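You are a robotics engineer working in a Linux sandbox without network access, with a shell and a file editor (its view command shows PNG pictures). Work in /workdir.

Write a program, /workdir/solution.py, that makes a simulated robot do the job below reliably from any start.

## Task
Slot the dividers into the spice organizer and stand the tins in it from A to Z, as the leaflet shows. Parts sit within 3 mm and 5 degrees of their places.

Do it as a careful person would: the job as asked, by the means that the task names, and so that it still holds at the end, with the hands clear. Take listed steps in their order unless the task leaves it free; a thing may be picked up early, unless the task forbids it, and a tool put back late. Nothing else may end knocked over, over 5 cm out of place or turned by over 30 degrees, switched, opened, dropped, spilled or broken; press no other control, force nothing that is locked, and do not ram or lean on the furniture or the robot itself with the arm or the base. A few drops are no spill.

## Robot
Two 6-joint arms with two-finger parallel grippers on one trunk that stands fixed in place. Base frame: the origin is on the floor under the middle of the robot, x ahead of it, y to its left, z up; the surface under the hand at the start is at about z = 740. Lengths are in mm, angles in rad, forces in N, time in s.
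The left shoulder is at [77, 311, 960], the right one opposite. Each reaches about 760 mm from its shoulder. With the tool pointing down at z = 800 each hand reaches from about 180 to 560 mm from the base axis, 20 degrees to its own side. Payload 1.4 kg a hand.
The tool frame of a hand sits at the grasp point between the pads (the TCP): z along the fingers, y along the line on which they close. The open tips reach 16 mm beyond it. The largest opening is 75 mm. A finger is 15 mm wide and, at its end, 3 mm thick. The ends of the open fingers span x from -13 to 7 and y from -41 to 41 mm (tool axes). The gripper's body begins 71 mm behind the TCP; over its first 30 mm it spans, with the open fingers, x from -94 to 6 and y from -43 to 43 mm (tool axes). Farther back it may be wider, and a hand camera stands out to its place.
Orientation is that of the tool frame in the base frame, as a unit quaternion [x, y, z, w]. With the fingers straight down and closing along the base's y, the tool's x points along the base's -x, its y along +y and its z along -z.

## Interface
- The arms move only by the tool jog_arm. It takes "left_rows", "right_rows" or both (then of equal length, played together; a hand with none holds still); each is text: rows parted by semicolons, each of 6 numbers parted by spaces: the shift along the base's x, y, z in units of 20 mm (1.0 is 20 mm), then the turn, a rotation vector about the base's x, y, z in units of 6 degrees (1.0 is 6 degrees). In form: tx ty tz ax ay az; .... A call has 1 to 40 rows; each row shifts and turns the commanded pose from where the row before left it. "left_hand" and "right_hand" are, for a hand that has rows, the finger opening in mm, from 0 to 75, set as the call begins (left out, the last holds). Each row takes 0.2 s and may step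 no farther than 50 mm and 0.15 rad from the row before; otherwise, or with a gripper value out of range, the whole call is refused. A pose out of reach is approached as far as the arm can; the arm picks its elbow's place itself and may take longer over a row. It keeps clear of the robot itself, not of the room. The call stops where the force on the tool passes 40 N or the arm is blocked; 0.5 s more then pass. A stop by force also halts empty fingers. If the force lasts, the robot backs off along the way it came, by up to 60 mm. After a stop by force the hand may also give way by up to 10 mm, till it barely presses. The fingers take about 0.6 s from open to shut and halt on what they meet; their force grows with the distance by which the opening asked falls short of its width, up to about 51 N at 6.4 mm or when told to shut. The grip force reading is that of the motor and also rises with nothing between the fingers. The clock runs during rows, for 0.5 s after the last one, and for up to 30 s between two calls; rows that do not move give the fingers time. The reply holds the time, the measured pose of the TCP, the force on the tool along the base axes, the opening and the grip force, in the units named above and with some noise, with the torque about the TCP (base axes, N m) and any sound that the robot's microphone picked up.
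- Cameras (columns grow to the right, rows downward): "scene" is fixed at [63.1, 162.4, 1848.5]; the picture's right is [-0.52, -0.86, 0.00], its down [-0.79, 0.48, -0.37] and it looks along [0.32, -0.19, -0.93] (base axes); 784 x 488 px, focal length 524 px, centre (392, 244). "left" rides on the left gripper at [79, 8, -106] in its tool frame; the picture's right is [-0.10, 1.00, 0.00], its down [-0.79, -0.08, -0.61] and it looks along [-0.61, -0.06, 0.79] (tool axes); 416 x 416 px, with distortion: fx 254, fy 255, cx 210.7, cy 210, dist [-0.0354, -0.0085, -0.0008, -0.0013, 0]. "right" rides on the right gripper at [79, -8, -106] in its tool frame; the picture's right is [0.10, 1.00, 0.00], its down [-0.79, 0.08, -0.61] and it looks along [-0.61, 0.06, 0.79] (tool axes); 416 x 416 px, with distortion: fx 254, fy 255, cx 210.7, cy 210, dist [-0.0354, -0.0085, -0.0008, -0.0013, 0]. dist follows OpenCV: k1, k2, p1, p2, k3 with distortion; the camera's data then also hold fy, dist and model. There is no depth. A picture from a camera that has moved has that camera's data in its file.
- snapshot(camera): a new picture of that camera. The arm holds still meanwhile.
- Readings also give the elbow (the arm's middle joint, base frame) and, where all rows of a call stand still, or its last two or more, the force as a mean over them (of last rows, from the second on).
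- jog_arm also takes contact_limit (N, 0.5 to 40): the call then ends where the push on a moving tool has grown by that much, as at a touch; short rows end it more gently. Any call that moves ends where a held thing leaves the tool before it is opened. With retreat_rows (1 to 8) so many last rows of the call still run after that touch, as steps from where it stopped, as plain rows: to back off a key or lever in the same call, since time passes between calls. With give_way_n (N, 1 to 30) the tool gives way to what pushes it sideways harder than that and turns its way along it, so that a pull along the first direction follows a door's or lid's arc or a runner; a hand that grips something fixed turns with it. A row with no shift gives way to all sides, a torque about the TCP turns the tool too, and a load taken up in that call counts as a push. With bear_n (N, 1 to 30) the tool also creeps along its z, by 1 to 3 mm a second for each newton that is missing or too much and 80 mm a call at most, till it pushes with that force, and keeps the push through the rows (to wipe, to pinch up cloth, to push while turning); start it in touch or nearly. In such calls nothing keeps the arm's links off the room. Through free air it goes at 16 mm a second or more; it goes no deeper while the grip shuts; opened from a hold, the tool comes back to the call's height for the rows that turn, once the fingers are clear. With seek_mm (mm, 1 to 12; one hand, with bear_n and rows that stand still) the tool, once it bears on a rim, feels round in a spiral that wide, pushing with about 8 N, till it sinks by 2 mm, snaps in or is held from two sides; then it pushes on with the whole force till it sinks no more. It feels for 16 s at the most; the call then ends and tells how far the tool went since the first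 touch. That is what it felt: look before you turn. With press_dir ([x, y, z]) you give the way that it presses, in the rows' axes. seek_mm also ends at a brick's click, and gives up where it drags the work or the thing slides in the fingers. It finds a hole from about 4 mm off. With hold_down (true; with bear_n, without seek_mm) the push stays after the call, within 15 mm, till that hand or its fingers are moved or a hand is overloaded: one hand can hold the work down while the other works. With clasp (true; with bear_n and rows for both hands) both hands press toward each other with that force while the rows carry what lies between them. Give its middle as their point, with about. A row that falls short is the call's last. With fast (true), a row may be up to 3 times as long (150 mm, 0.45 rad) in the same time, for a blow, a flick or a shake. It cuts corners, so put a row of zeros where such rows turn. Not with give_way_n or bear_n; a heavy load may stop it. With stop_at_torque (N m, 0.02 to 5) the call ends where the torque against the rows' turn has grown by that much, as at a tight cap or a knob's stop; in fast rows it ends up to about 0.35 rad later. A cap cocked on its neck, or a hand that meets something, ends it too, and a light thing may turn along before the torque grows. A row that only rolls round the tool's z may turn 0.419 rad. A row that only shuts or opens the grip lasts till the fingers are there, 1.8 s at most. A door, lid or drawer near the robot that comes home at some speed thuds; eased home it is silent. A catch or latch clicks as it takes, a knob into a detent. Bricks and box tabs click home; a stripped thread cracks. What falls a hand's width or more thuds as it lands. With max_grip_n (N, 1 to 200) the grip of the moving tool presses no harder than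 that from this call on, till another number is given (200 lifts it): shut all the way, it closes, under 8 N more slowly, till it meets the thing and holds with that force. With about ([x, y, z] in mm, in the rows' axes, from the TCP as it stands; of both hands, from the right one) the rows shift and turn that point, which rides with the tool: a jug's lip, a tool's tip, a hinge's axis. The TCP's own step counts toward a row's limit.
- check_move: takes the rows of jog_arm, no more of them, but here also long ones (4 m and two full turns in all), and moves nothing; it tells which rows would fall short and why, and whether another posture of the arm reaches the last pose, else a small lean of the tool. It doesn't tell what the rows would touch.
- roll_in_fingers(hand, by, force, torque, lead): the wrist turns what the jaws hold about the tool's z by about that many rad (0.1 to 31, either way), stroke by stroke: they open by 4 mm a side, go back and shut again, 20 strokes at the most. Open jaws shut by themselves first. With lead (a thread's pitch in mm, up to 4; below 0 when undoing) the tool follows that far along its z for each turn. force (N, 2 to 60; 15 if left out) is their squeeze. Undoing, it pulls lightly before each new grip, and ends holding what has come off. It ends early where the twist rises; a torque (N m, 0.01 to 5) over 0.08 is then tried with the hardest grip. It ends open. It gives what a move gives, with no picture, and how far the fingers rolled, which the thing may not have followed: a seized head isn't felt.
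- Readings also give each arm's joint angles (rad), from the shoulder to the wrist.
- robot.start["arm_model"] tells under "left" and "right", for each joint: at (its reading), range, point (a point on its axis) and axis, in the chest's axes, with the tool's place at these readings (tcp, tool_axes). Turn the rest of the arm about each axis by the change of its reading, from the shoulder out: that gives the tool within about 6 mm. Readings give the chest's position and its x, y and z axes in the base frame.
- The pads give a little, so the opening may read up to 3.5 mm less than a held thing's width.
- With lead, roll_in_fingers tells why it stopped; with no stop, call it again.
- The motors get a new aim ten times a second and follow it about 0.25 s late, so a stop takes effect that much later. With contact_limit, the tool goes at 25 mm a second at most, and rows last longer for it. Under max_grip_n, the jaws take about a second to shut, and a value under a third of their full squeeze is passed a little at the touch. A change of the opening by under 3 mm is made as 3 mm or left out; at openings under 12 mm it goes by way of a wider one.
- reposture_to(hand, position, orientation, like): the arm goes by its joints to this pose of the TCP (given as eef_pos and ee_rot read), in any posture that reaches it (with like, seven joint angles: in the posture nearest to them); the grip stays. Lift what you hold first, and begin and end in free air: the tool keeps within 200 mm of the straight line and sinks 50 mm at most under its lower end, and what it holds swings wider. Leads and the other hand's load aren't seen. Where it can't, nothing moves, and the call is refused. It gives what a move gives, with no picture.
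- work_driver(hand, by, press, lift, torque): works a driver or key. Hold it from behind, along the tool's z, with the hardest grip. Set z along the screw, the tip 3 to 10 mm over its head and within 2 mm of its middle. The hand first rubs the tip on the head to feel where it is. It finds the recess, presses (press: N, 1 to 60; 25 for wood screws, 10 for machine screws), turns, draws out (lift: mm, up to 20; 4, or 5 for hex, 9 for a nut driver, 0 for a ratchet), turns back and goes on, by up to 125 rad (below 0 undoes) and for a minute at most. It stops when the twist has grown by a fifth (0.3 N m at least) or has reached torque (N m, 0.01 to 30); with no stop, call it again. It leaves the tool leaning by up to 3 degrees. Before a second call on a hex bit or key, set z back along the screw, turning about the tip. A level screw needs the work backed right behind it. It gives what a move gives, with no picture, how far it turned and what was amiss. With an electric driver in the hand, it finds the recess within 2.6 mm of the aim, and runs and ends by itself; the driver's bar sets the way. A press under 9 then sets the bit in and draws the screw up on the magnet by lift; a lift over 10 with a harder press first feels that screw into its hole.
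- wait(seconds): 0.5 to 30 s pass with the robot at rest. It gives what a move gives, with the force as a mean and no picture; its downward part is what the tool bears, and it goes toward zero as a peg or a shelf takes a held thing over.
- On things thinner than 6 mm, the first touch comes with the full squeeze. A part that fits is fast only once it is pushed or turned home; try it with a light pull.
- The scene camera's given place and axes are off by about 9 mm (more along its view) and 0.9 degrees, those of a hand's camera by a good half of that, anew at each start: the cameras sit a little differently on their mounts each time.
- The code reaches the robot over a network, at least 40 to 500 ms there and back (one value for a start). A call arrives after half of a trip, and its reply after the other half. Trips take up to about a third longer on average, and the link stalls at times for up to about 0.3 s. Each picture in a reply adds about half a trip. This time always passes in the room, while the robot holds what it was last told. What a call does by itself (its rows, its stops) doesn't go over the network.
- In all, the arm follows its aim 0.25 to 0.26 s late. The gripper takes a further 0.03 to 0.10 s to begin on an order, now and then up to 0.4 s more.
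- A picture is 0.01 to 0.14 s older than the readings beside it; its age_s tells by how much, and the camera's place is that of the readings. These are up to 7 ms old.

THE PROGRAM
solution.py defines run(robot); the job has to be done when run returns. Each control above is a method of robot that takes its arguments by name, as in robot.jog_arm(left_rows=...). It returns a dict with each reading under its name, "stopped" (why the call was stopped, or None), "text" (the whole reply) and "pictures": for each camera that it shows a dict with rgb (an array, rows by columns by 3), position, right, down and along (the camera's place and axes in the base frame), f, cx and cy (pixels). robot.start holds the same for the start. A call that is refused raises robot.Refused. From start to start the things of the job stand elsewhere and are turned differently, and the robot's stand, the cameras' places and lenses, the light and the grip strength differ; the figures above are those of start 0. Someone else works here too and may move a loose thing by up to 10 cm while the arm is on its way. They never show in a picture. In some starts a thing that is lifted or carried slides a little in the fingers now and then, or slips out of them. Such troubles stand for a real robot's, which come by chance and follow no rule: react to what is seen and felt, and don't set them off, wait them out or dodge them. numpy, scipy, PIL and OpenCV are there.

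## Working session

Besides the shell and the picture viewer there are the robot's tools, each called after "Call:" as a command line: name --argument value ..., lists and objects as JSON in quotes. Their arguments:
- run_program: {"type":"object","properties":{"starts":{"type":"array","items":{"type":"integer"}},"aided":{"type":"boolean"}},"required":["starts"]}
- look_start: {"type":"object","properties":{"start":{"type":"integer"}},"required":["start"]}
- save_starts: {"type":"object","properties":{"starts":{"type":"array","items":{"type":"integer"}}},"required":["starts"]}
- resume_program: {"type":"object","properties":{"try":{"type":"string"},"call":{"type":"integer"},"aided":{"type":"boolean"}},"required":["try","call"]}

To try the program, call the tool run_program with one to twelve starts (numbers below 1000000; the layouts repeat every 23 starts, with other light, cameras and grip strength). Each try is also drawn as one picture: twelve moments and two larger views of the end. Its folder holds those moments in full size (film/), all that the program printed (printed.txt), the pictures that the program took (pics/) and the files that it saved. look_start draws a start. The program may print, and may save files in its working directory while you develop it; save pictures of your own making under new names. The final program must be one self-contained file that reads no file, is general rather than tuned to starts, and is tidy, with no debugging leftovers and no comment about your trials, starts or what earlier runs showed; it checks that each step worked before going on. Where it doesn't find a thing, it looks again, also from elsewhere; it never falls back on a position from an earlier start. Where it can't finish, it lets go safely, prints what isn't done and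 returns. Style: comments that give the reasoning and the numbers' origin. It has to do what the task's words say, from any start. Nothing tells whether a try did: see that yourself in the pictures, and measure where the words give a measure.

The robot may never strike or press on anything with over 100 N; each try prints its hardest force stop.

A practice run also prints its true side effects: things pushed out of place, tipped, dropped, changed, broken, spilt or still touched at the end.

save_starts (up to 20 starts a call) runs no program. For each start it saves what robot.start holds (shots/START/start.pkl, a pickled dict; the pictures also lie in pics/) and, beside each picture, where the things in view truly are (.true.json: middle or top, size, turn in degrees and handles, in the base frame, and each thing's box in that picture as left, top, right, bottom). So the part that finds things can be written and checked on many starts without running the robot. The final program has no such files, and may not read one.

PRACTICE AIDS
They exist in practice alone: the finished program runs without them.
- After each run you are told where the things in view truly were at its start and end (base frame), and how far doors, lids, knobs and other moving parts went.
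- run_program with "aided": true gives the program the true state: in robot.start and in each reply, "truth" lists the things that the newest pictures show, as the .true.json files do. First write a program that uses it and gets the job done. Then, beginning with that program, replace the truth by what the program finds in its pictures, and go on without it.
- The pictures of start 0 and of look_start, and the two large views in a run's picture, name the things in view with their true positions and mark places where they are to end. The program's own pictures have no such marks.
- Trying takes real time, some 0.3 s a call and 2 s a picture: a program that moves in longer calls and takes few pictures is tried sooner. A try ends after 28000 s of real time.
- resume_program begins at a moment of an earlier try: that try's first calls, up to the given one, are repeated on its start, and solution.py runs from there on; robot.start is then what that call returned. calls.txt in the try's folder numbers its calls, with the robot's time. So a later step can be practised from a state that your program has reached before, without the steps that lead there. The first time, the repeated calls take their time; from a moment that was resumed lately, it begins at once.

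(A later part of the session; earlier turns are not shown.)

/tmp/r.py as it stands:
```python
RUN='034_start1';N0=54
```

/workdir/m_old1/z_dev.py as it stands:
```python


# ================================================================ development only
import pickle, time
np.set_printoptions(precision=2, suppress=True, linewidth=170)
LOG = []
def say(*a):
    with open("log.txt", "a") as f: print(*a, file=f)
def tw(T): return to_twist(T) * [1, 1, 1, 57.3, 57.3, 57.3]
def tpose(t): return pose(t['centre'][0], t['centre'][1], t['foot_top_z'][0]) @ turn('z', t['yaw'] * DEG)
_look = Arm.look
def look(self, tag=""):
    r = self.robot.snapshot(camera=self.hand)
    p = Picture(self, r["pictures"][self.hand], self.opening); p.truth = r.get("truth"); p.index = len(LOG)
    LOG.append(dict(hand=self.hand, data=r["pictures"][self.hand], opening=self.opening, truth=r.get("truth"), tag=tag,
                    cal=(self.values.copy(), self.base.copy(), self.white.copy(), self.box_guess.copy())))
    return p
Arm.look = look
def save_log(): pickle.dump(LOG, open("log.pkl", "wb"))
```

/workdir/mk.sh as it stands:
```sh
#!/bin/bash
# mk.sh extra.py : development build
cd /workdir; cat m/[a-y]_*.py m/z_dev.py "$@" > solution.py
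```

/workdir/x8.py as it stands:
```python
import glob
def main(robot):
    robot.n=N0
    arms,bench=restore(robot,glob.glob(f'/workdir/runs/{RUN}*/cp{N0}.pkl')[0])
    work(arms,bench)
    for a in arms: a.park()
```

```bash
cd /workdir && cat m/h_survey.py m/j_divider.py m/z_dev.py
```

```text
# ---------------------------------------------------------------- looking over the table

# Tool poses (radius, heading inward, height, lean) that are safe before anything is known, and whose
# pictures together show an arm's half of the table.
SWEEP = ((190, -30, 1000, 0), (190, 30, 1000, 0), (330, 28, 1020, 10), (430, 22, 1020, 25),
         (430, -2, 1020, 25), (430, -26, 1020, 25), (330, -22, 1020, 10), (270, -52, 1000, 0))
# Views of the organizer (distance, aside, lean) that bend every joint differently.
CLOSE_VIEWS = ((260, 50, 0), (230, 70, 25), (240, 0, 30), (240, -60, 20), (240, -50, 0))


def calibrate(arm):
    """Sweep over the table, then look closely at the organizer. Returns the pictures."""
    arm.forget()
    arm.other.park()
    pictures = []
    for view in SWEEP:
        arm.travel(arm.polar(*view), opening=75)
        pictures.append(arm.look())
    arm.learn_white(pictures)
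    arm.learn_fingers(pictures)
    scores, guesses = zip(*[guess_box(picture.develop()) for picture in pictures])
    distant = [picture for picture, score in zip(pictures, scores) if score > 250]      # a whole organizer scores 800
    if not distant:
        raise Trouble(f"the {arm.hand} hand does not see the organizer")
    arm.box_guess = guesses[np.argmax(scores)]
    close = [arm.view(arm.box[:3, 3] + [0, 0, 40], *view) for view in CLOSE_VIEWS]
    close = [picture for picture in close if picture is not None]
    if len(close) < 4 or np.sort(arm.learn_box(close, distant))[1] < 0.3:
        raise Trouble(f"the {arm.hand} hand's pictures of the organizer do not agree")
    say('CAL', arm.hand, np.round([f.share for f in arm.box_fits.values()], 2), arm.values[:6] / DEG, round(arm.values[16], 1))
    return pictures + close


def line_up(left, right):
    """Shift each arm's world so that both have the organizer at one place, and return that place."""
    shift, angle = (right.box - left.box)[:3, 3], wrapped(heading_of(right.box) - heading_of(left.box), np.pi)
    say('LINEUP', shift, angle / DEG)
    if np.linalg.norm(shift) > 40 or abs(angle) > 6 * DEG:       # more than the joints' offsets can explain
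        raise Trouble("the organizer was moved between the two arms' looks")
    box = pose(*shift / 2) @ left.box @ turn("z", angle / 2)
    for arm in (left, right):
        arm.base = box @ turn("z", np.pi * np.round((heading_of(arm.box) - heading_of(box)) / np.pi)) @ inverse(arm.box)
    return box


def assign(parts, places, votes):
    """Give the places that were found to the parts that match them best. Votes has a row for each place.

    A part most likely stands where it stood; it takes good evidence to move one that nobody misses.
    """
    trust = [3 if part.pose is not None and apart(part.pose, place) < 16 else 1 if part.lost else 0.4
             for place in places for part in parts]
    scores = np.reshape(np.ravel(votes) * trust, (len(places), len(parts)))
    for at, which in zip(*linear_sum_assignment(-scores)):
        if scores[at, which] > 0.1:
            if parts[which].lost or apart(parts[which].pose, places[at]) > 8: say('  SEEN', parts[which].name, places[at][:3, 3], 'vote', round(np.reshape(votes, scores.shape)[at, which], 2), 'other', np.delete(np.reshape(votes, scores.shape)[at], which).max(initial=0).round(2), '' if parts[which].pose is None else round(apart(parts[which].pose, places[at])))
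            parts[which].pose, parts[which].lost = places[at], False


def notice_tins(bench, pictures):
    """Bring the places of the loose tins that these pictures show up to date."""
    tins = [part for part in bench.parts if part.shape is TIN_SHAPE]
    loose = [k for k, tin in enumerate(tins) if tin.home is None and (tin.lost or not lies(tin.pose))]
    sightings = [seen for seen in merged(pictures, [sight_tins(picture, bench.leaflet) for picture in pictures])
                 if all(tin.home is None or apart(tin.pose, seen.pose) > 25 for tin in tins)]
    assign([tins[k] for k in loose], [seen.pose for seen in sightings], [seen.votes[loose] for seen in sightings])


def notice_dividers(bench, pictures):
    """The same for the loose dividers; the long one first, since a piece of it looks like a short one."""
    grid, wood = red_wood_map(pictures)
    wood[within(bench.box, BOX_HALF + 8, grid)] = 0
    for shape in (LONG_SHAPE, SHORT_SHAPE):
        loose = [part for part in bench.parts if part.shape is shape and part.home is None]
        found = find_dividers(pictures, grid, wood, shape, len(loose))
        assign(loose, [place for place, _ in found], [[vote] * len(loose) for _, vote in found])
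        for part in loose:
            if not part.lost:
                wood[within(part.pose, shape.half + 10, grid)] = 0


def nearest_arm(arms, point):
    return min(arms, key=lambda arm: np.linalg.norm(point - shoulder(arm.hand)))


def look_around(arms, point, asides=(55, 0, -55)):
    """Pictures of a place from several sides."""
    pictures = [nearest_arm(arms, point).view(point, 290, aside, 10) for aside in asides]
    return [picture for picture in pictures if picture is not None]


def survey(arms, bench):
    """Calibrate both arms and find all things."""
    bench.box = None
    pictures = [picture for arm in arms for picture in calibrate(arm)]
    box = line_up(*arms)
    pictures = [picture.develop() for picture in pictures]
    bench.move_box(plate_side(pictures, box))
    bench.leaflet, bench.bare = find_leaflet(pictures), plain_table(pictures)
    notice_tins(bench, pictures)
    notice_dividers(bench, pictures)
    # The short dividers stand close behind each other and hide one another from most sides.
    shorts = [part for part in bench.parts if part.shape is SHORT_SHAPE and not part.lost]
    if 0 < len(shorts) < len(GROOVES):
        middle = np.median([part.pose[:3, 3] for part in shorts], 0) + [0, 0, DIVIDER_HEIGHT / 2]
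        notice_dividers(bench, pictures + look_around(arms, middle))


def notice_lying(arms, bench, tin, pictures, refuted):
    """Look for a toppled tin on the table and on the organizer, and check the likeliest places from close by."""
    spice, solids, found = list(SPICES).index(tin.name.split()[0]), bench.solids(but=[tin]), []
    for picture, level in product(pictures, (TABLE_Z + TRAY_FLOOR / 2, TABLE_Z + BOX_RIM)):
        for guess in lying_candidates(picture, level):
            middle = apply(guess, TIN_MIDDLE)
            sight_line = np.linspace(middle, picture.camera[:3, 3], 60)
            if (within(bench.box, BOX_HALF, middle) == (level > TABLE_Z + TRAY_FLOOR)
                    and min(solid.distance(sight_line).min() for solid in solids) > 0):
                found.append(sight_lying(picture, guess))
    for seen in sorted(found, key=lambda seen: -seen.votes[spice]):
        middle = apply(seen.pose, TIN_MIDDLE)
        if seen.votes[spice] < 0.25 or any(np.linalg.norm(middle - place) < 30 for place in refuted):
            continue
        picture = nearest_arm(arms, middle).view(middle, 200, 0, 5)
        if picture is not None:
            near = sight_lying(picture, seen.pose, search=True)
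            places = near.pose, near.pose @ OTHER_END_UP
            seams = [seam_at(picture, place) for place in places]
            say('  LYING', middle, seen.votes[spice].round(2), near.votes[spice].round(2), np.round(seams, 2))
            if near.votes[spice] > 0.2 and max(seams) > 2.5 * min(seams) + 0.03:
                tin.pose, tin.lost = places[np.argmax(seams)], False
                return
        refuted.append(middle)


def search(arms, bench, part):
    """Look for a part where it was last seen, then all over the table."""
    last = (bench.box if part.pose is None else part.pose)[:3, 3] * [1, 1, 0] + [0, 0, TABLE_Z + 30]
    points = np.array(list(product((310, 470, 630), range(-620, 480, 155), [TABLE_Z + 30])))
    pictures, refuted = [], []
    for point in [None] * (part.pose is not None) + sorted(points, key=lambda point: np.linalg.norm(point - last)):
        new = look_around(arms, last) if point is None else look_around(arms, point, asides=[0])
        pictures += new
        if new and part.shape is TIN_SHAPE:
            notice_tins(bench, new)
            if part.lost:
                notice_lying(arms, bench, part, new, refuted)
        elif new:
            notice_dividers(bench, pictures)
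        if not part.lost:
            return
    raise Missing(f"the {part.name} is nowhere to be seen")


def box_shape(bench, but=None):
    """The organizer with what sits in it."""
    contents = []
    for part in bench.parts:
        if part.home is not None and part is not but:
            square = pose(*part.home[:3, 3]) if part.shape is TIN_SHAPE else part.home
            corners = apply(square, corners_of((*-part.shape.half, 0), (*part.shape.half, part.shape.height)))
            contents.append((corners.min(0), corners.max(0)))
    return BoxShape(contents)


def locate_box(picture, bench, shift=3.0):
    """The organizer's pose as this picture has it, small tilts included: they make up for the arm's errors."""
    box, fit = locate(picture, bench.box, box_shape(bench), spread_of((shift, shift, 2), (0.5, 0.5, shift / 4)))
    if fit.share < 0.2 or fit.support < 30:
        raise BoxMoved("the organizer is not where it was")
    return box


def find_box_again(arms, bench):
    """Look for the organizer after somebody has moved it. It is taken not to have been turned round."""
    arm = next((arm for arm in arms if arm.part is not None), nearest_arm(arms, bench.box[:3, 3]))
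    for aside in (0, 40, -40):
        picture = arm.view(bench.box[:3, 3], 400, aside, 0)
        guess = None if picture is None else guess_box(picture)[1]
        if guess is None:
            continue
        guess = guess @ turn("z", np.pi * np.round((heading_of(bench.box) - heading_of(guess)) / np.pi))
        box, fit = locate(picture, guess, box_shape(bench), spread_of((8, 8, 2), (0.5, 0.5, 3)))
        if fit.share > 0.3:
            return bench.move_box(box)
    raise Trouble("the organizer is nowhere to be seen")


# ---------------------------------------------------------------- slotting the dividers in

def threading(half, lags=(0.0, 0.0)):
    """The stops of a divider on its way into the grooves: those for the first end, and those for the second.

    The grooves leave 0.3 mm of play, less than the arm can aim. But it gives way by 1 to 3 mm for each
    newton, so each end is pressed on the wall and wiped over its groove, at a slant so that one edge
    catches. A stop gives the first end's lower corner (x from the groove's back, y from its middle, z
    from the rim), then the divider's yaw, tilt and roll in degrees. A corner inside the wood means a push.
    """
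    wide = 1 + (half - SHORT_HALF) / 220         # the farther from the wrist, the more an end lags
    degree = 2 * half * DEG                      # how far one degree moves the second end
    first = [(-2.8, -3 * wide, 3, 4, 5, 7),                  # hover beside the groove,
             (-2.8, -3 * wide, -2.5, 4, 5, 7),               # land on the rim
             (-2.8, 7 * wide, -3, 6, 5, 7),                  # and wipe across.
             (1, 7 * wide, -4, 6, 5, 3),                     # If it has slipped off inwards, bear on the wall
             (1, -8 * wide, -4, 5.5, 5, 3),                  # and wipe back.
             (3, -1, -5, 2.5, 5, 3),
             (5, 0, -6, 4 * wide / degree, 9 / degree, 3)]   # At the groove's back, the second end is over its lips.
    # Bearing on the groove's back lifts both ends by their lags. Landing lifts the first end by 2 mm more.
    near, far = -7 - lags[0], -2 - wide - lags[1]
    second = [first[-1],
              (5, 0, near, 4 * wide / degree, (far - near) / degree, 4),
              (5, 0, near, -8 * wide / degree, (far - near) / degree, 4),
              (3, 0, near - 1, -2 / degree, 0, 1),
              (1, 0, near - 3, 0, 0, 0)]
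    return np.array(first, float), np.array(second, float)


def over_slot(half, stop):
    """A divider's pose in its slot's frame at one of those stops."""
    (x, y, z), (yaw, tilt, roll) = stop[:3], stop[3:] * DEG
    return pose(half + x, y, SLOT_DEPTH + z) @ turn("z", yaw) @ turn("y", tilt) @ turn("x", -roll) @ pose(-half)


def wipe(arm, slot, stops):
    """Lead the held divider through the stops, its ends moving by 1.5 mm a row at most."""
    half, rows = arm.part.shape.half[0], []
    for a, b in zip(stops, stops[1:]):
        way = max(np.abs(b - a).max(), np.abs(b - a)[3:5].max() * half * DEG)
        rows += list(np.linspace(a, b, int(way / 1.5) + 2)[1:])
    stopped = arm.play([arm.joints_for(slot @ over_slot(half, row) @ inverse(arm.held)) for row in rows],
                       rest=0, touching=True)
    return not stopped


def gauge(arm, doubt):
    """Measure how the divider sits in the fingers, and return the organizer's pose.

    The hand's own camera looks along the divider and tells only where it is sideways. The other hand's
    camera looks at its face and tells the rest. Both see the organizer, which ties them together.
    """
    own, side, shape, tool = arm.look(), arm.other.look(), arm.part.shape, arm.tool
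    box = locate_box(own, arm.bench)
    arm.bench.move_box(box)
    side.cover_part(shape, tool @ arm.held)
    side.cover_hand(tool, arm.opening)
    seen_tool = locate_box(side, arm.bench) @ inverse(box) @ tool
    side.develop()
    side.cover_hand(seen_tool, arm.opening, sides=[np.sign(apply(inverse(tool), side.camera[:3, 3])[1])])
    outside = Partly(shape, box_shape(arm.bench).blocks, inverse(box) @ tool @ arm.held)
    found, fit = locate(side, seen_tool @ arm.held, outside, sliding(arm, doubt))
    say('   filled', filled(side, found, shape))
    own.covered[:] = 0
    before_fingers = Partly(shape, [((-300, -20, -20), (12, 20, 60))], pose(-apply(inverse(arm.held), PAD)[0]))
    found, _ = locate(own, tool @ inverse(seen_tool) @ found, before_fingers,
                      spread_of((0.1, 0.4, 0.1), (0.3, 0.05, 0.3)), search=False)
    arm.held = inverse(tool) @ found
    return box


def corners_in(arm, slot):
    """Where the lower corners of both ends are: along the slot and across it from their places, and over the rim."""
    ends = np.outer([1, -1], [arm.part.shape.half[0], 0, 0])
    seen = apply(inverse(slot) @ arm.tool @ arm.held, ends) - ends - [0, 0, SLOT_DEPTH]
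    say('  ends', seen.ravel().round(1), 'F', slot[:3, :3].T @ arm.force, 'held', tw(inverse(arm.held))[[0, 2]], round(np.arcsin(arm.held[2, 0]) / DEG, 1))
    return seen


def push_home(arm, slot):
    """Slide the threaded divider down to the floor, rocking it a little where it binds."""
    for depth in (18, 30, SLOT_DEPTH + 5):
        for rocking in range(3):
            level = slot @ pose(z=SLOT_DEPTH - depth)
            rocks = [pose(x, y) @ turn("x", y * DEG) for x, y in ((2, 2), (-2, 2), (-2, -2), (2, -2))] * (rocking > 0)
            arm.slide(*[level @ rock @ inverse(arm.held) for rock in (*rocks, pose())], step=3, touching=True)
            height = (inverse(slot) @ arm.tool @ arm.held)[2, 3]
            say('  depth', depth, rocking, round(height, 1), arm.force)
            if height < max(SLOT_DEPTH - depth + 4, 1.5):
                break
        else:
            return False
    return True


def thread(arm, home):
    """One attempt to get both ends into their grooves and the divider down on the floor."""
    half = arm.part.shape.half[0]
    first, _ = threading(half)
    arm.slide(gauge(arm, 3) @ home @ pose(z=4) @ over_slot(half, first[0]) @ inverse(arm.held), step=5)
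    slot = gauge(arm, 1) @ home
    corners_in(arm, slot)
    arm.slide(slot @ over_slot(half, first[0]) @ inverse(arm.held), step=2, rest=0, touching=True)
    if wipe(arm, slot, first):
        slot = gauge(arm, 2) @ home
        ends = corners_in(arm, slot)
        lags = np.clip(ends[:, 2] - apply(over_slot(half, first[-1]), [(half, 0, 0), (-half, 0, 0)])[:, 2] + SLOT_DEPTH, -1, 6)
        say('  lags', lags)
        if ends[0, 0] > -2 and ends[0, 2] < -1.5 and wipe(arm, slot, threading(half, lags)[1]):
            slot = gauge(arm, 2) @ home
            if corners_in(arm, slot)[:, 2].max() < -3 and push_home(arm, slot):
                if corners_in(arm, gauge(arm, 1.5) @ home)[:, 2].max() < 4 - SLOT_DEPTH:
                    return True
    arm.slide(arm.tool, pose(z=12) @ arm.tool, slot @ pose(z=SLOT_DEPTH + 18) @ inverse(arm.held), step=4)
    return False


def post_watcher(arm, slot, margin):
    """Bring the other hand to where its camera looks at the held divider's face."""
    watcher, middle = arm.other, slot[:3, 3] + [0, 0, SLOT_DEPTH + 5]
    outward = np.arctan2(*(middle - shoulder(watcher.hand))[1::-1])
    facing = outward + wrapped(heading_of(slot) + np.pi / 2 - outward, np.pi)
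    for extra in (0, 20, 40):
        tool = viewpoint(watcher, middle, 270 + 0.3 * arm.part.shape.half[0], facing, 25 * DEG, watcher.obstacles(), margin + extra)
        if tool is not None:
            say('watch', round(yaw_of(tool) / DEG), round(facing / DEG), round(np.arccos(-tool[2, 2]) / DEG), round(np.linalg.norm((tool @ arm.other.mount)[:3, 3] - middle)))
            with suppress(Trouble):
                return watcher.travel(tool, make_way=False, opening=75)
    raise Trouble("the other hand cannot get a view of the divider")


def slot_in(arm, home, opening):
    """Thread the held divider into its grooves and let it go."""
    bench = arm.bench
    arm.travel(bench.box @ home @ pose(z=SLOT_DEPTH + 18) @ inverse(arm.held))
    for attempt in range(4):
        if attempt % 2 == 0:
            post_watcher(arm, bench.box @ home, 16 + 5 * attempt)
        ok = thread(arm, home)
        say('RESULT', arm.part.name, attempt, ok)
        if ok:
            arm.part.done = True
            return let_go(arm, opening, home)
    raise Trouble(f"the {arm.part.name} does not go in")


# ================================================================ development only
import pickle, time, sys
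np.set_printoptions(precision=2, suppress=True, linewidth=170)
LOG = []
def say(*a):
    with open("log.txt", "a") as f: print(*a, file=f)
def tw(T): return to_twist(T) * [1, 1, 1, 57.3, 57.3, 57.3]
def tpose(t): return pose(t['centre'][0], t['centre'][1], t['foot_top_z'][0]) @ turn('z', t['yaw'] * DEG)
def look(self, tag=""):
    r = self.robot.snapshot(camera=self.hand); f = sys._getframe(1); tag = f.f_code.co_name + "<" + f.f_back.f_code.co_name
    p = Picture(self, r["pictures"][self.hand], self.opening)
    if self.part is not None: p.cover_part(self.part.shape, p.tool @ self.held)
    p.truth = r.get("truth"); p.index = len(LOG); b = self.bench
    LOG.append(dict(hand=self.hand, data=r["pictures"][self.hand], opening=self.opening, truth=r.get("truth"), tag=tag, held=self.held, part=self.part and b.parts.index(self.part), box=b.box, leaflet=b.leaflet,
                    parts=[(q.pose, q.lost, q.home) for q in b.parts], cal=(self.values.copy(), self.base.copy(), self.white.copy(), self.box_guess.copy())))
    return p
Arm.look = look
def save_log(): pickle.dump(LOG, open("log.pkl", "wb")); pickle.dump(CALLS, open("calls.pkl", "wb"))
_play = Arm.play
CALLS = []
def play(self, path, rest=2, opening=None, touching=False, **options):
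    want = forward(self.hand, path[-1]) if len(path) and np.isfinite(path).all() else self.command
    try: out = _play(self, path, rest, opening, touching, **options)
    except Trouble as e:
        say('!! at call', self.robot.n, 'z', self.tool[:3, 3], e, '|', self.reply['stopped'], '|', [l for l in self.reply['text'].splitlines() if 'sound' in l or 'thud' in l]); raise
    if out: say('!! stop', self.robot.n, out[:150])
    CALLS.append((self.hand, want, self.reading, self.force, self.reply[self.hand + "_moment"], touching, rest))
    lag = self.reading[:3, 3] - want[:3, 3]; ang = np.linalg.norm(to_twist(inverse(want) @ self.reading)[3:]) / DEG
    text = " | ".join(l for l in self.reply["text"].splitlines() if not l.startswith(("clock", "left_", "right_", "chest", "truth", "left joints", "right joints")))
    f = sys._getframe(1)
    while f.f_code.co_name in ("slide", "grip", "settle"): f = f.f_back
    with open("moves.txt", "a") as o: print(f"#{self.robot.n} {self.reply['clock']:.0f}", self.hand[0], f.f_code.co_name, len(path), "T" if touching else "", "lag", lag.round(1), round(ang, 1), "F", self.force, "w", self.opening, out or "", text[:300], file=o)
    return out
Arm.play = play
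class Counting:
    def __init__(self, robot): self._r, self.n, self.start, self.Refused = robot, 0, robot.start, robot.Refused
    def __getattr__(self, name):
        f = getattr(self._r, name)
        def call(**kw):
            self.n += 1
            return f(**kw)
        return call
def checkpoint(arms, note=""):
    a = arms[0]; bench = a.bench
    st = dict(arms=[{k: getattr(x, k) for k in ("values", "covariance", "base", "white", "box_guess", "command", "held")} | dict(part=bench.parts.index(x.part) if x.part else None) for x in arms],
              box=bench.box, leaflet=bench.leaflet, bare=bench.bare, parts=[(p.pose, p.lost, p.home) for p in bench.parts], done=[p.done for p in bench.parts])
    pickle.dump(st, open(f"cp{a.robot.n}.pkl", "wb")); say("CHECKPOINT", a.robot.n, note, 'pic', len(LOG), 't', round(max(x.reply['clock'] for x in arms)))
def restore(robot, file):
    st = pickle.load(open(file, "rb")); arms, bench = set_up(robot); bench.box, bench.leaflet, bench.bare = st["box"], st["leaflet"], st["bare"]
    for p, v in zip(bench.parts, st["parts"]): p.pose, p.lost, p.home = v
    for k, p in enumerate(bench.parts): p.done = st["done"][k] if "done" in st else p.home is not None
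    for x, d in zip(arms, st["arms"]):
        d = dict(d); k = d.pop("part"); x.__dict__.update(d); x.part = None if k is None else bench.parts[k]
    return arms, bench
_run = run
def run(robot):
    try: main(Counting(robot))
    except Trouble as e: say('TROUBLE FINAL', e)
    finally: save_log()
def main(robot): _run(robot)
```

```bash
cd /workdir && echo "RUN='032_start7';N0=403" > /tmp/r.py; ./mk.sh /tmp/r.py x8.py && python -m pyflakes solution.py 2>/dev/null | head; python -c "import solution" && ls runs/032_start7/ | head -50
```

```text
calls.txt
cp120.pkl
cp150.pkl
cp180.pkl
cp210.pkl
cp243.pkl
cp271.pkl
cp298.pkl
cp338.pkl
cp403.pkl
cp50.pkl
cp90.pkl
film
film.png
log.pkl
log.txt
moves.txt
pics
printed.txt
solution.py
```

Call:
resume_program --try "032_start7" --call 403 --aided true

```text
start 7: the program ran to its end; ended at 1507 s after 291 calls; force stops 0; side effects: none; picture: runs/038_start7/film.png
truly, at the start (base frame, mm): spice organizer middle [459.0, -194.0, 764.0], turned -91.0 degrees; short divider middle [267.0, -504.0, 764.0], turned -88.0 degrees; short divider middle [303.0, -503.0, 764.0], turned -88.0 degrees; short divider middle [339.0, -502.0, 764.0], turned -88.0 degrees; short divider middle [375.0, -501.0, 764.0], turned -88.0 degrees; short divider middle [411.0, -499.0, 764.0], turned -88.0 degrees; long divider middle [412.0, -607.0, 764.0], turned 2.0 degrees; anise tin middle [346.0, -64.0, 775.0], turned -178.0 degrees; basil tin middle [271.0, -56.0, 775.0], turned 83.0 degrees; chili tin middle [275.0, -358.0, 775.0], turned -121.0 degrees; dill tin middle [428.0, 184.0, 779.0], turned 0.0 degrees; fennel tin middle [475.0, -440.0, 779.0], turned -56.0 degrees; ginger tin middle [449.0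, 332.0, 775.0], turned 24.0 degrees; mace tin middle [305.0, -165.0, 775.0], turned 137.0 degrees; nutmeg tin middle [249.0, -293.0, 775.0], turned 87.0 degrees; oregano tin middle [235.0, -132.0, 775.0], turned 25.0 degrees
truly, at the end (base frame, mm): spice organizer middle [459.0, -194.0, 764.0], turned -91.0 degrees; short divider middle [462.0, -84.0, 769.0], turned -1.0 degrees; short divider middle [461.0, -139.0, 769.0], turned -2.0 degrees; short divider middle [459.0, -194.0, 769.0], turned -2.0 degrees; short divider middle [458.0, -249.0, 769.0], turned -1.0 degrees; short divider middle [456.0, -304.0, 769.0], turned -1.0 degrees; long divider middle [459.0, -194.0, 769.0], turned 89.0 degrees; anise tin middle [489.0, -58.0, 784.0], turned -157.0 degrees; basil tin middle [488.0, -113.0, 784.0], turned 95.0 degrees; chili tin middle [486.0, -166.0, 784.0], turned -26.0 degrees; dill tin middle [487.0, -223.0, 784.0], turned -116.0 degrees; fennel tin middle [486.0, -276.0, 784.0], turned 17.0 degrees; ginger tin middle [483.0, -332.0, 784.0], turned 8.0 degrees; mace tin middle [434.0, -57.0, 784.0], turned 157.0 degrees; nutmeg tin middle [433.0, -112.0, 784.0], turned 47.0 degrees; oregano tin middle [432.0, -168.0, 784.0], turned -51.0 degrees
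the fennel tin is not where it was
the right arm was stopped on its way: out of reach
the right arm was stopped on its way: out of reach
the turmeric tin is not where it was
```

```bash
cd /workdir; cat runs/038_start7/log.txt | cut -c1-220; cat runs/038_start7/printed.txt
```

```text
CHECKPOINT 403 fennel tin pic 0 t 845
PLAN fennel tin right lean 10 x 0.0 cost 1.9 True [ 474.45 -443.62]
TROUBLE the fennel tin is not where it was
  LYING [ 508.29 -542.56  762.88] 0.85 0.84 [0.01 0.35]
PLAN fennel tin right lean 90 x 0.0 cost 20.0 (array([282.5 , 170.31]), np.True_) [ 494.76 -510.96]
   sight 5 0.56 66 [-1.72 -0.89  0.27]
   sight 6 0.5 59 [ 1.17 -0.03 -0.23]
  at grasp [-1.19  1.66  1.21 -0.18 -0.01  0.18]
  held 7 0.35 29 [-0.94 -0.06  1.04  0.19  0.96  0.  ]
  down 3 [-0.11  0.1   4.2 ] [ 1.47  0.3  -0.19  0.42 -0.48 -0.21]
PLAN fennel tin right lean 45 x 0.0 cost 4.4 True [282.4  170.17]
   sight 8 0.55 65 [-0.62 -7.65 -2.29]
   sight 9 0.49 59 [ 0.07  1.47 -2.01]
  at grasp [ 6.83 -2.11  0.34 -0.5  -0.67 -0.86]
  held 10 0.44 42 [-2.81  0.41 -1.67  0.02 -1.27 -0.  ]
   fit BoxShape 10 0.46 284 [-1.26 -0.54 -0.95 -0.55 -0.39 -0.02]
  entry [ 2.16 -1.01 -0.03]
  down [0.72 0.14 0.26]
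PLAN fennel tin right lean 5 x 0.0 cost 3.4 True [ 482.98 -279.62]
   fit BoxShape 11 0.52 214 [-0.21  0.32 -0.62 -0.2  -0.12  0.21]
   inbox 11 0.47 47
RESULT fennel tin 0 [ 2.02 -0.21]
   inbox 12 0.45 40
  shift 1.0 [ 0.74 -0.01  0.76]
   fit BoxShape 13 0.51 207 [ 0.1   0.15 -0.1  -0.17 -0.06 -0.01]
   inbox 13 0.42 42
RESULT fennel tin 1 [-0.67  1.31]
CHECKPOINT 462 ginger tin pic 14 t 983
PLAN ginger tin right lean 69 x 0.0 cost 7.4 True [448.59 332.28]
  SEEN ginger tin [451.56 331.76 742.07] vote 0.07 other 0.03 3
   sight 15 0.55 35 [-3.59  1.09 -0.69]
   sight 16 0.48 48 [3.27 0.42 0.16]
  at grasp [-3.4  -0.84  2.12  0.01  0.18 -0.04]
  held 17 0.54 43 [-1.64 -0.12  2.39 -0.06 -0.42  0.  ]
   fit BoxShape 17 0.41 103 [-0.56  0.05 -0.69 -0.18 -0.22  0.14]
  entry [ 0.02  0.74 -0.98]
  down [ 0.54 -0.4   0.34]
PLAN ginger tin right lean 5 x 0.0 cost 3.4 True [ 482.7  -333.79]
   fit BoxShape 18 0.48 132 [ 0.01 -0.87 -0.02 -0.21 -0.01 -0.02]
   inbox 18 0.5 49
RESULT ginger tin 0 [-0.02  0.19]
CHECKPOINT 483 mace tin pic 19 t 1039
PLAN mace tin right lean 10 x 0.0 cost 1.8 True [ 303.77 -169.27]
  SEEN mace tin [ 306.1  -165.94  742.76] vote 0.61 other 0.01 4
  SEEN turmeric tin [538.87 173.64 741.87] vote 0.19 other 0.0 14
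   sight 19 0.52 62 [-0.25 -0.18 -0.08]
   sight 20 0.54 64 [-0.79  0.01 -0.57]
  at grasp [ 0.37 -0.12 -0.46 -0.1   0.01 -0.22]
  held 21 0.51 46 [-0.84 -0.   -0.08 -0.06 -0.76 -0.  ]
   fit BoxShape 21 0.57 207 [-0.56  0.6   0.51 -0.56 -0.03 -0.25]
  entry [ 0.74  0.1  -0.18]
  down [ 0.06  0.37 -0.55]
   fit BoxShape 22 0.53 171 [-0.56  0.51  0.55 -0.49  0.23  0.05]
   inbox 22 0.45 43
RESULT mace tin 0 [ 0.74 -0.7 ]
CHECKPOINT 500 nutmeg tin pic 23 t 1072
PLAN nutmeg tin right lean 10 x 0.0 cost 2.1 True [ 251.16 -289.42]
  SEEN nutmeg tin [ 250.25 -294.86  740.23] vote 0.67 other 0.01 6
   sight 23 0.46 54 [0.09 0.17 0.11]
!! stop 503 out of reach
   sight 24 0.37 44 [-0.53 -0.65  0.43]
  at grasp [ 1.06  0.01  0.18  0.04 -0.21  0.15]
!! stop 508 out of reach
!! stop 509 out of reach
!! stop 510 out of reach
TROUBLE the right arm was stopped on its way: out of reach
!! stop 512 out of reach
PLAN nutmeg tin right lean 10 x 0.0 cost 2.0 True [ 250.69 -294.38]
!! stop 513 out of reach
TROUBLE the right arm was stopped on its way: out of reach
PLAN nutmeg tin right lean 10 x 0.0 cost 2.0 True [ 250.69 -294.38]
  held 25 0.64 58 [-0.19  0.23  0.23 -0.07 -0.21 -0.  ]
   fit BoxShape 25 0.49 323 [ 1.22  0.42  0.6  -0.32  0.3   0.12]
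  entry [ 0.92 -1.04  0.55]
  down [ 0.3   0.42 -0.04]
   fit BoxShape 26 0.5 307 [-0.13  0.29  0.84 -0.2   0.28 -0.04]
   inbox 26 0.52 48
RESULT nutmeg tin 0 [ 0.89 -0.04]
CHECKPOINT 525 oregano tin pic 27 t 1117
PLAN oregano tin right lean 10 x 0.0 cost 2.1 True [ 236.29 -133.06]
  SEEN oregano tin [ 236.38 -132.1   741.97] vote 0.28 other 0.14 1
   sight 27 0.37 44 [-0.16 -0.11 -0.01]
   sight 28 0.45 53 [-0.89 -0.36  0.26]
  at grasp [ 1.57 -1.27  0.29 -0.04  0.2   0.28]
  held 29 0.62 54 [ 0.04 -0.04  1.61 -0.46  0.    0.  ]
   fit BoxShape 29 0.49 298 [ 1.74 -0.21  0.49 -0.28  0.2  -0.19]
  entry [ 0.17  0.56 -0.11]
  down [ 0.24  0.58 -0.33]
   fit BoxShape 30 0.46 246 [-2.14 -0.31  0.91 -0.15  0.15  0.24]
   inbox 30 0.36 33
RESULT oregano tin 0 [ 1.34 -0.52]
CHECKPOINT 543 pepper tin pic 31 t 1155
PLAN pepper tin left lean 45 x 0.0 cost 4.1 True [636.19 211.58]
  SEEN pepper tin [639.72 214.96 734.73] vote 0.32 other 0.01 5
   sight 32 0.56 62 [-3.   -2.19 -0.76]
   sight 33 0.52 61 [ 1.29  0.99 -1.14]
  at grasp [ 0.42 -2.45  1.91  0.2   0.03 -0.14]
  held 34 0.48 46 [-3.47  0.48 -0.28  0.17 -4.45 -0.  ]
   fit BoxShape 34 0.47 94 [ 2.82 -2.13  0.42 -0.41  0.03  0.26]
  entry [-2.14  0.16  0.45]
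  down [ 0.62 -0.53  0.58]
PLAN pepper tin right lean 35 x 0.0 cost 3.8 True [ 428.67 -224.95]
   fit BoxShape 35 0.49 186 [-3.95  1.76  0.34 -0.16  0.17 -0.24]
   inbox 35 0.52 43
RESULT pepper tin 0 [-0.65  0.18]
CHECKPOINT 567 sumac tin pic 36 t 1220
PLAN sumac tin right lean 40 x 0.0 cost 3.1 True [278.66 295.5 ]
  SEEN sumac tin [279.48 291.78 746.79] vote 0.83 other 0.0 4
   sight 37 0.47 57 [ 0.36  1.   -0.31]
   sight 38 0.5 59 [-0.62 -0.4  -0.26]
  at grasp [ 0.34  0.88  0.58  0.08 -0.01 -0.22]
  held 39 0.53 49 [-2.16 -0.4   0.39 -0.53 -1.19  0.  ]
   fit BoxShape 39 0.53 205 [ 2.02  0.27 -0.3  -0.14 -0.12 -0.23]
  entry [-1.64  1.19 -1.52]
  down [-0.25  0.52  0.29]
PLAN sumac tin right lean 10 x 0.0 cost 3.5 True [ 428.91 -277.81]
   fit BoxShape 40 0.48 167 [-0.2  -0.07 -0.15 -0.17 -0.16  0.19]
   inbox 40 0.53 50
RESULT sumac tin 0 [ 1.06 -1.11]
   inbox 41 0.62 50
  shift 1.5 [ 0.19 -0.44 -0.22]
   fit BoxShape 42 0.5 170 [ 0.19  0.07  0.04 -0.12 -0.13  0.  ]
   inbox 42 0.44 42
RESULT sumac tin 1 [-1.49  0.55]
   inbox 43 0.62 49
  shift -0.6 [-0.46 -0.04 -0.7 ]
   fit BoxShape 44 0.48 167 [ 0.32 -0.06  0.33 -0.15 -0.15 -0.05]
   inbox 44 0.5 46
RESULT sumac tin 2 [ 1.09 -1.65]
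   inbox 45 0.59 50
  shift -0.3 [-0.51  0.04 -0.8 ]
   fit BoxShape 46 0.48 169 [-0.13 -0.37  0.22 -0.14 -0.11  0.03]
   inbox 46 0.49 46
RESULT sumac tin 3 [ 0.95 -0.8 ]
CHECKPOINT 614 turmeric tin pic 47 t 1313
PLAN turmeric tin right lean 50 x 0.0 cost 4.0 True [538.87 173.64]
  SEEN turmeric tin [527.48 161.5  744.08] vote 0.64 other 0.0 17
TROUBLE the turmeric tin is not where it was
PLAN turmeric tin right lean 45 x 0.0 cost 3.7 True [527.48 161.5 ]
  SEEN turmeric tin [528.42 160.08 744.65] vote 0.72 other 0.0 2
   sight 49 0.44 53 [ 0.07  0.54 -0.27]
   sight 50 0.39 45 [ 0.26 -0.4  -0.28]
  at grasp [ 0.1   1.58  1.99  0.01 -0.03  0.12]
  held 51 0.43 41 [-1.67 -0.54  0.71 -0.56 -1.05  0.  ]
   fit BoxShape 51 0.49 211 [-0.69  0.22 -0.7  -0.17 -0.29 -0.07]
  entry [-0.58  1.44 -1.44]
  down [0.61 0.7  0.77]
PLAN turmeric tin right lean 10 x 0.0 cost 3.6 True [ 427.38 -332.32]
   fit BoxShape 52 0.47 127 [-0.04 -0.82 -0.11 -0.19 -0.12  0.19]
   inbox 52 0.52 50
RESULT turmeric tin 0 [-0.13  0.47]
CHECKPOINT 639 inspect pic 53 t 1368
   fit BoxShape 53 0.53 212 [ 1.9  -0.47 -0.61 -0.42  0.09 -0.35]
   inbox 53 0.58 50
   inbox 53 0.51 37
   inbox 53 0.61 43
   inbox 53 0.69 41
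   inbox 53 0.55 53
   inbox 53 0.55 47
   inbox 53 0.54 40
   fit BoxShape 54 0.54 106 [ 1.99  0.72  0.68 -0.35 -0.14  0.12]
   inbox 54 0.49 37
   inbox 54 0.57 35
   inbox 54 0.52 31
   inbox 54 0.59 33
   inbox 54 0.53 30
   inbox 54 0.53 40
   inbox 54 0.49 32
   inbox 54 0.56 32
   fit BoxShape 55 0.48 163 [-0.01  0.51  0.15 -0.69  0.08 -0.19]
   inbox 55 0.55 47
   inbox 55 0.5 49
   inbox 55 0.59 57
   inbox 55 0.49 45
   inbox 55 0.43 40
   inbox 55 0.49 56
   inbox 55 0.47 51
   fit BoxShape 56 0.49 221 [ 0.68  0.27  0.11 -0.53  0.02 -0.16]
   inbox 56 0.57 42
   inbox 56 0.53 43
   inbox 56 0.48 44
   inbox 56 0.58 55
   inbox 56 0.46 44
   inbox 56 0.49 43
   inbox 56 0.53 57
   inbox 56 0.54 57
   inbox 56 0.48 53
INSPECT anise tin [ 0.82 -1.06] was [ 0.55 -0.17] 2 [[-0.1, 0.0], [0.3, -0.2]]
INSPECT basil tin [ 0.86 -0.88] was [ 0.59 -0.33] 3 [[-0.7, -0.5], [0.2, -0.1], [0.3, -0.1]]
INSPECT chili tin [2.39 0.24] was [2.06 0.65] 4 [[0.3, 0.3], [0.0, -0.1], [-0.2, 0.1], [0.3, -0.2]]
INSPECT dill tin [0.64 0.53] was [0.11 0.04] 4 [[-1.2, -1.0], [-0.5, -0.4], [-0.0, 0.1], [0.2, 0.2]]
INSPECT fennel tin [-0.69  0.86] was [-0.67  1.31] 2 [[-0.1, 0.2], [0.1, -0.2]]
INSPECT ginger tin [-0.19 -0.1 ] was [-0.02  0.19] 2 [[-1.8, -1.2], [0.1, 0.2]]
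INSPECT mace tin [ 0.73 -0.43] was [ 0.74 -0.7 ] 2 [[-0.1, 0.0], [0.2, -0.1]]
INSPECT nutmeg tin [ 0.74 -0.26] was [ 0.89 -0.04] 2 [[0.1, 0.1], [0.0, -0.1]]
INSPECT oregano tin [1.65 0.11] was [ 1.34 -0.52] 4 [[0.2, 0.2], [0.1, 0.3], [0.0, -0.0], [0.1, -0.3]]
INSPECT pepper tin [-0.45 -0.01] was [-0.65  0.18] 2 [[-0.1, 0.0], [0.1, -0.1]]
INSPECT sumac tin [ 0.78 -1.  ] was [ 0.95 -0.8 ] 2 [[0.5, 0.4], [-0.0, -0.1]]
INSPECT turmeric tin [-0.3   0.19] was [-0.13  0.47] 2 [[-0.6, -0.0], [0.1, -0.1]]
CHECKPOINT 650 chili tin pic 57 t 1407
PLAN chili tin right lean 10 x 0.0 cost 3.8 True [ 486.1  -171.11]
   fit BoxShape 57 0.55 165 [-1.02  0.54  0.15 -0.29  0.09 -0.04]
   inbox 57 0.49 44
RESULT chili tin 0 [2.39 0.24]
   inbox 58 0.5 35
  shift -2.1 [-0.15 -0.08 -0.53]
   fit BoxShape 59 0.54 161 [ 0.95  0.55  0.51 -0.28  0.04 -0.16]
   inbox 59 0.57 52
RESULT chili tin 1 [1.91 1.17]
   inbox 60 0.52 40
  shift -1.8 [ 0.38 -0.08 -1.  ]
   fit BoxShape 61 0.54 159 [-0.6  -0.27  0.31 -0.25  0.08  0.08]
   inbox 61 0.54 50
RESULT chili tin 2 [0.72 1.46]
   inbox 62 0.53 43
  shift -0.6 [-0.49 -0.2   1.01]
   fit BoxShape 63 0.56 159 [ 1.21  0.39  0.59 -0.23  0.16 -0.15]
   inbox 63 0.51 49
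RESULT chili tin 3 [-1.45 -0.81]
CHECKPOINT 682 inspect pic 64 t 1460
   fit BoxShape 64 0.52 204 [ 1.39 -1.45 -0.33 -0.46  0.06 -0.06]
   inbox 64 0.54 47
   inbox 64 0.53 40
   inbox 64 0.53 34
   inbox 64 0.66 40
   inbox 64 0.59 56
   inbox 64 0.49 42
   inbox 64 0.5 38
   fit BoxShape 65 0.52 98 [ 1.48 -0.07  0.67 -0.35 -0.23  0.33]
   inbox 65 0.49 33
   inbox 65 0.55 38
   inbox 65 0.55 32
   inbox 65 0.69 38
   inbox 65 0.53 28
   inbox 65 0.54 41
   inbox 65 0.49 32
   inbox 65 0.65 38
   fit BoxShape 66 0.47 167 [-0.22 -0.48  0.18 -0.64  0.09  0.05]
   inbox 66 0.67 56
   inbox 66 0.46 45
   inbox 66 0.62 57
   inbox 66 0.52 50
   inbox 66 0.4 37
   inbox 66 0.46 51
   inbox 66 0.46 52
   fit BoxShape 67 0.5 221 [-0.29 -0.83  0.12 -0.52  0.03  0.13]
   inbox 67 0.53 38
   inbox 67 0.56 44
   inbox 67 0.48 43
   inbox 67 0.53 50
   inbox 67 0.48 46
   inbox 67 0.5 44
   inbox 67 0.52 56
   inbox 67 0.54 58
   inbox 67 0.49 52
INSPECT anise tin [ 0.96 -0.8 ] was [ 0.82 -1.06] 2 [[-0.0, 0.1], [0.1, -0.2]]
INSPECT basil tin [ 1.03 -0.83] was [ 0.86 -0.88] 3 [[-0.1, 0.1], [0.1, -0.0], [0.3, -0.3]]
INSPECT chili tin [-1.44 -0.97] was [-1.45 -0.81] 4 [[-1.1, -0.8], [0.0, 0.3], [0.1, -0.0], [0.3, -0.1]]
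INSPECT dill tin [0.74 0.69] was [0.64 0.53] 4 [[-1.3, -1.0], [0.1, 0.3], [0.0, 0.1], [0.1, -0.0]]
INSPECT fennel tin [-0.71  0.74] was [-0.69  0.86] 2 [[-0.3, -0.0], [0.1, -0.2]]
INSPECT ginger tin [-0.55 -0.84] was [-0.19 -0.1 ] 2 [[-1.2, -0.1], [0.2, -0.5]]
INSPECT mace tin [ 0.93 -0.53] was [ 0.73 -0.43] 2 [[-0.2, 0.1], [0.5, -0.3]]
INSPECT nutmeg tin [ 0.88 -0.16] was [ 0.74 -0.26] 2 [[0.1, 0.1], [0.0, -0.1]]
INSPECT oregano tin [1.67 0.  ] was [1.65 0.11] 4 [[0.3, 0.1], [0.1, 0.3], [0.0, -0.2], [-0.1, -0.0]]
INSPECT pepper tin [-0.43 -0.15] was [-0.45 -0.01] 2 [[0.0, 0.0], [-0.0, 0.0]]
INSPECT sumac tin [ 0.83 -0.86] was [ 0.78 -1.  ] 2 [[0.4, 0.5], [0.0, -0.2]]
INSPECT turmeric tin [-0.59 -0.17] was [-0.3   0.19] 2 [[-1.3, -0.2], [0.1, -0.2]]
the fennel tin is not where it was
the right arm was stopped on its way: out of reach
the right arm was stopped on its way: out of reach
the turmeric tin is not where it was
```

View /workdir/runs/038_start7/film.png

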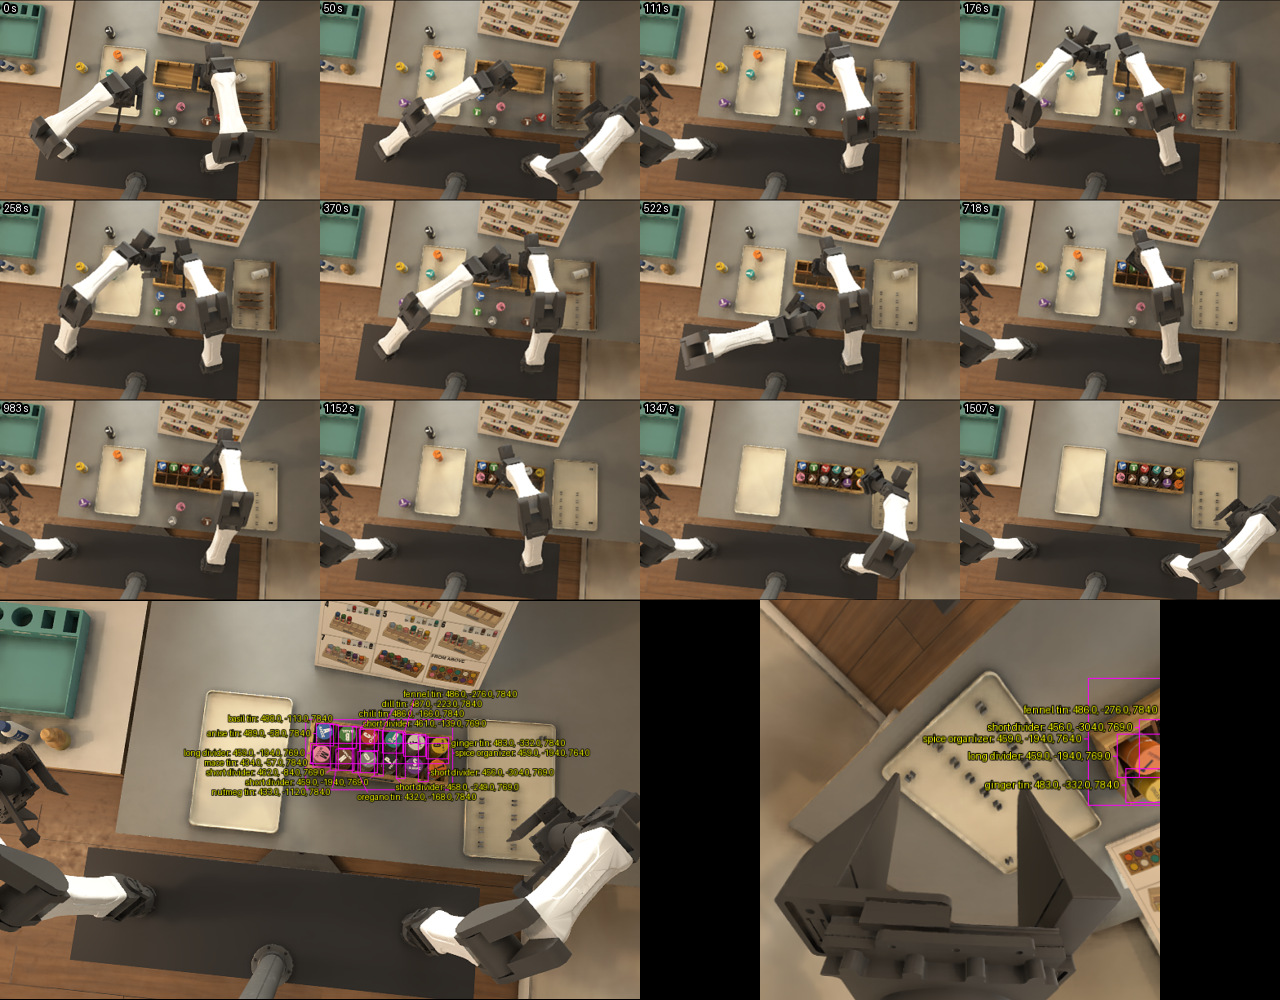

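```bash
cd /workdir && grep -E "^#(50[0-9]|51[0-6]) " runs/038_start7/moves.txt | cut -c1-420; python ev.py 038 2>&1 | tail -20
```

```text
#501 1078 r travel 16  lag [-0.5 -0.8  2.9] 0.4 F [2.1 0.3 0.2] w 55.4  
#503 1080 r take 2  lag [ 1.   3.7 17.3] 0.5 F [-2.6  0.   0.5] w 55.4 out of reach right hand out of reach, approached as far as the arm can: row 1 (row 1: the arm would meet the robot's body; short by 7.0 mm and 0.0 rad)
#504 1082 r take 7  lag [-0.3  0.7  0.6] 0.3 F [ 1.7  0.7 -0.5] w 55.4  
#506 1085 r take 0  lag [0.3 0.2 0. ] 0.0 F [ 0.2 -0.1 -0.3] w 38.6  
#507 1087 r take 5 T lag [ 0.1 -0.1 -2. ] 0.1 F [ 0.7  0.2 -1.8] w 38.6  
#508 1088 r rise 8  lag [ -0.8   0.2 -60.2] 0.1 F [ 1.6 -0.5 -2.7] w 38.6 out of reach right hand out of reach, approached as far as the arm can: row 3 (row 3: the arm would meet the robot's body; short by 6.0 mm and 0.0 rad)
#509 1090 r travel 16  lag [-181.8 -187.2  -59.3] 39.3 F [-0.2 -0.2 -1.3] w 38.6 out of reach right hand out of reach, approached as far as the arm can: row 1 (row 1: the arm would meet the robot's body; short by 20.0 mm and 0.0 rad)
#510 1091 r travel 1  lag [ -0.6  -0.1 -18.5] 0.0 F [ 0.4  1.2 -1.2] w 38.6 out of reach right hand out of reach, approached as far as the arm can: row 1 (row 1: the arm would meet the robot's body; short by 19.0 mm and 0.0 rad)
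#511 1092 l rise 1  lag [-0.  -0.1 -0. ] 0.0 F [-0.2  0.2  0. ] w 74.9  
#512 1093 r rise 5  lag [ -0.6  -0.  -58.6] 0.0 F [ 0.6 -0.7 -1.4] w 38.6 out of reach right hand out of reach, approached as far as the arm can: row 1 (row 1: the arm would meet the robot's body; short by 12.0 mm and 0.0 rad)
#513 1094 r travel 16  lag [-181.8 -187.3  -57.8] 39.3 F [-0.2  0.6 -0.9] w 38.6 out of reach right hand out of reach, approached as far as the arm can: row 1 (row 1: the arm would meet the robot's body; short by 21.0 mm and 0.0 rad)
#514 1096 r travel 1  lag [ 1.9 -1.1 -1. ] 0.1 F [ 0.1  0.3 -0.6] w 38.6  
#515 1097 l rise 1  lag [-0. -0. -0.] 0.0 F [ 0.9 -0.2  0.2] w 74.9  
#516 1099 r rise 4  lag [-1.4 -0.3 -0.1] 0.1 F [ 0.2  0.9 -1.4] w 38.6  
/038_start7 an 0.8,-0.8(0.8,-1.1) ba 0.8,-0.6(0.9,-0.9) ch -1.1,-1.3(-1.4,-0.8) di 0.8,1.0(0.6,0.5) fe -1.1,1.2(-0.7,0.9) gi -0.1,-0.5(-0.2,-0.1) ma 1.1,-0.9(0.7,-0.4) nu 1.1,-0.6(0.7,-0.3) or 2.1,-0.3(1.6,0.1) pe nan,nan(-0.4,-0.0)!! su nan,nan(0.8,-1.0)!! tu nan,nan(-0.3,0.2)!!
```

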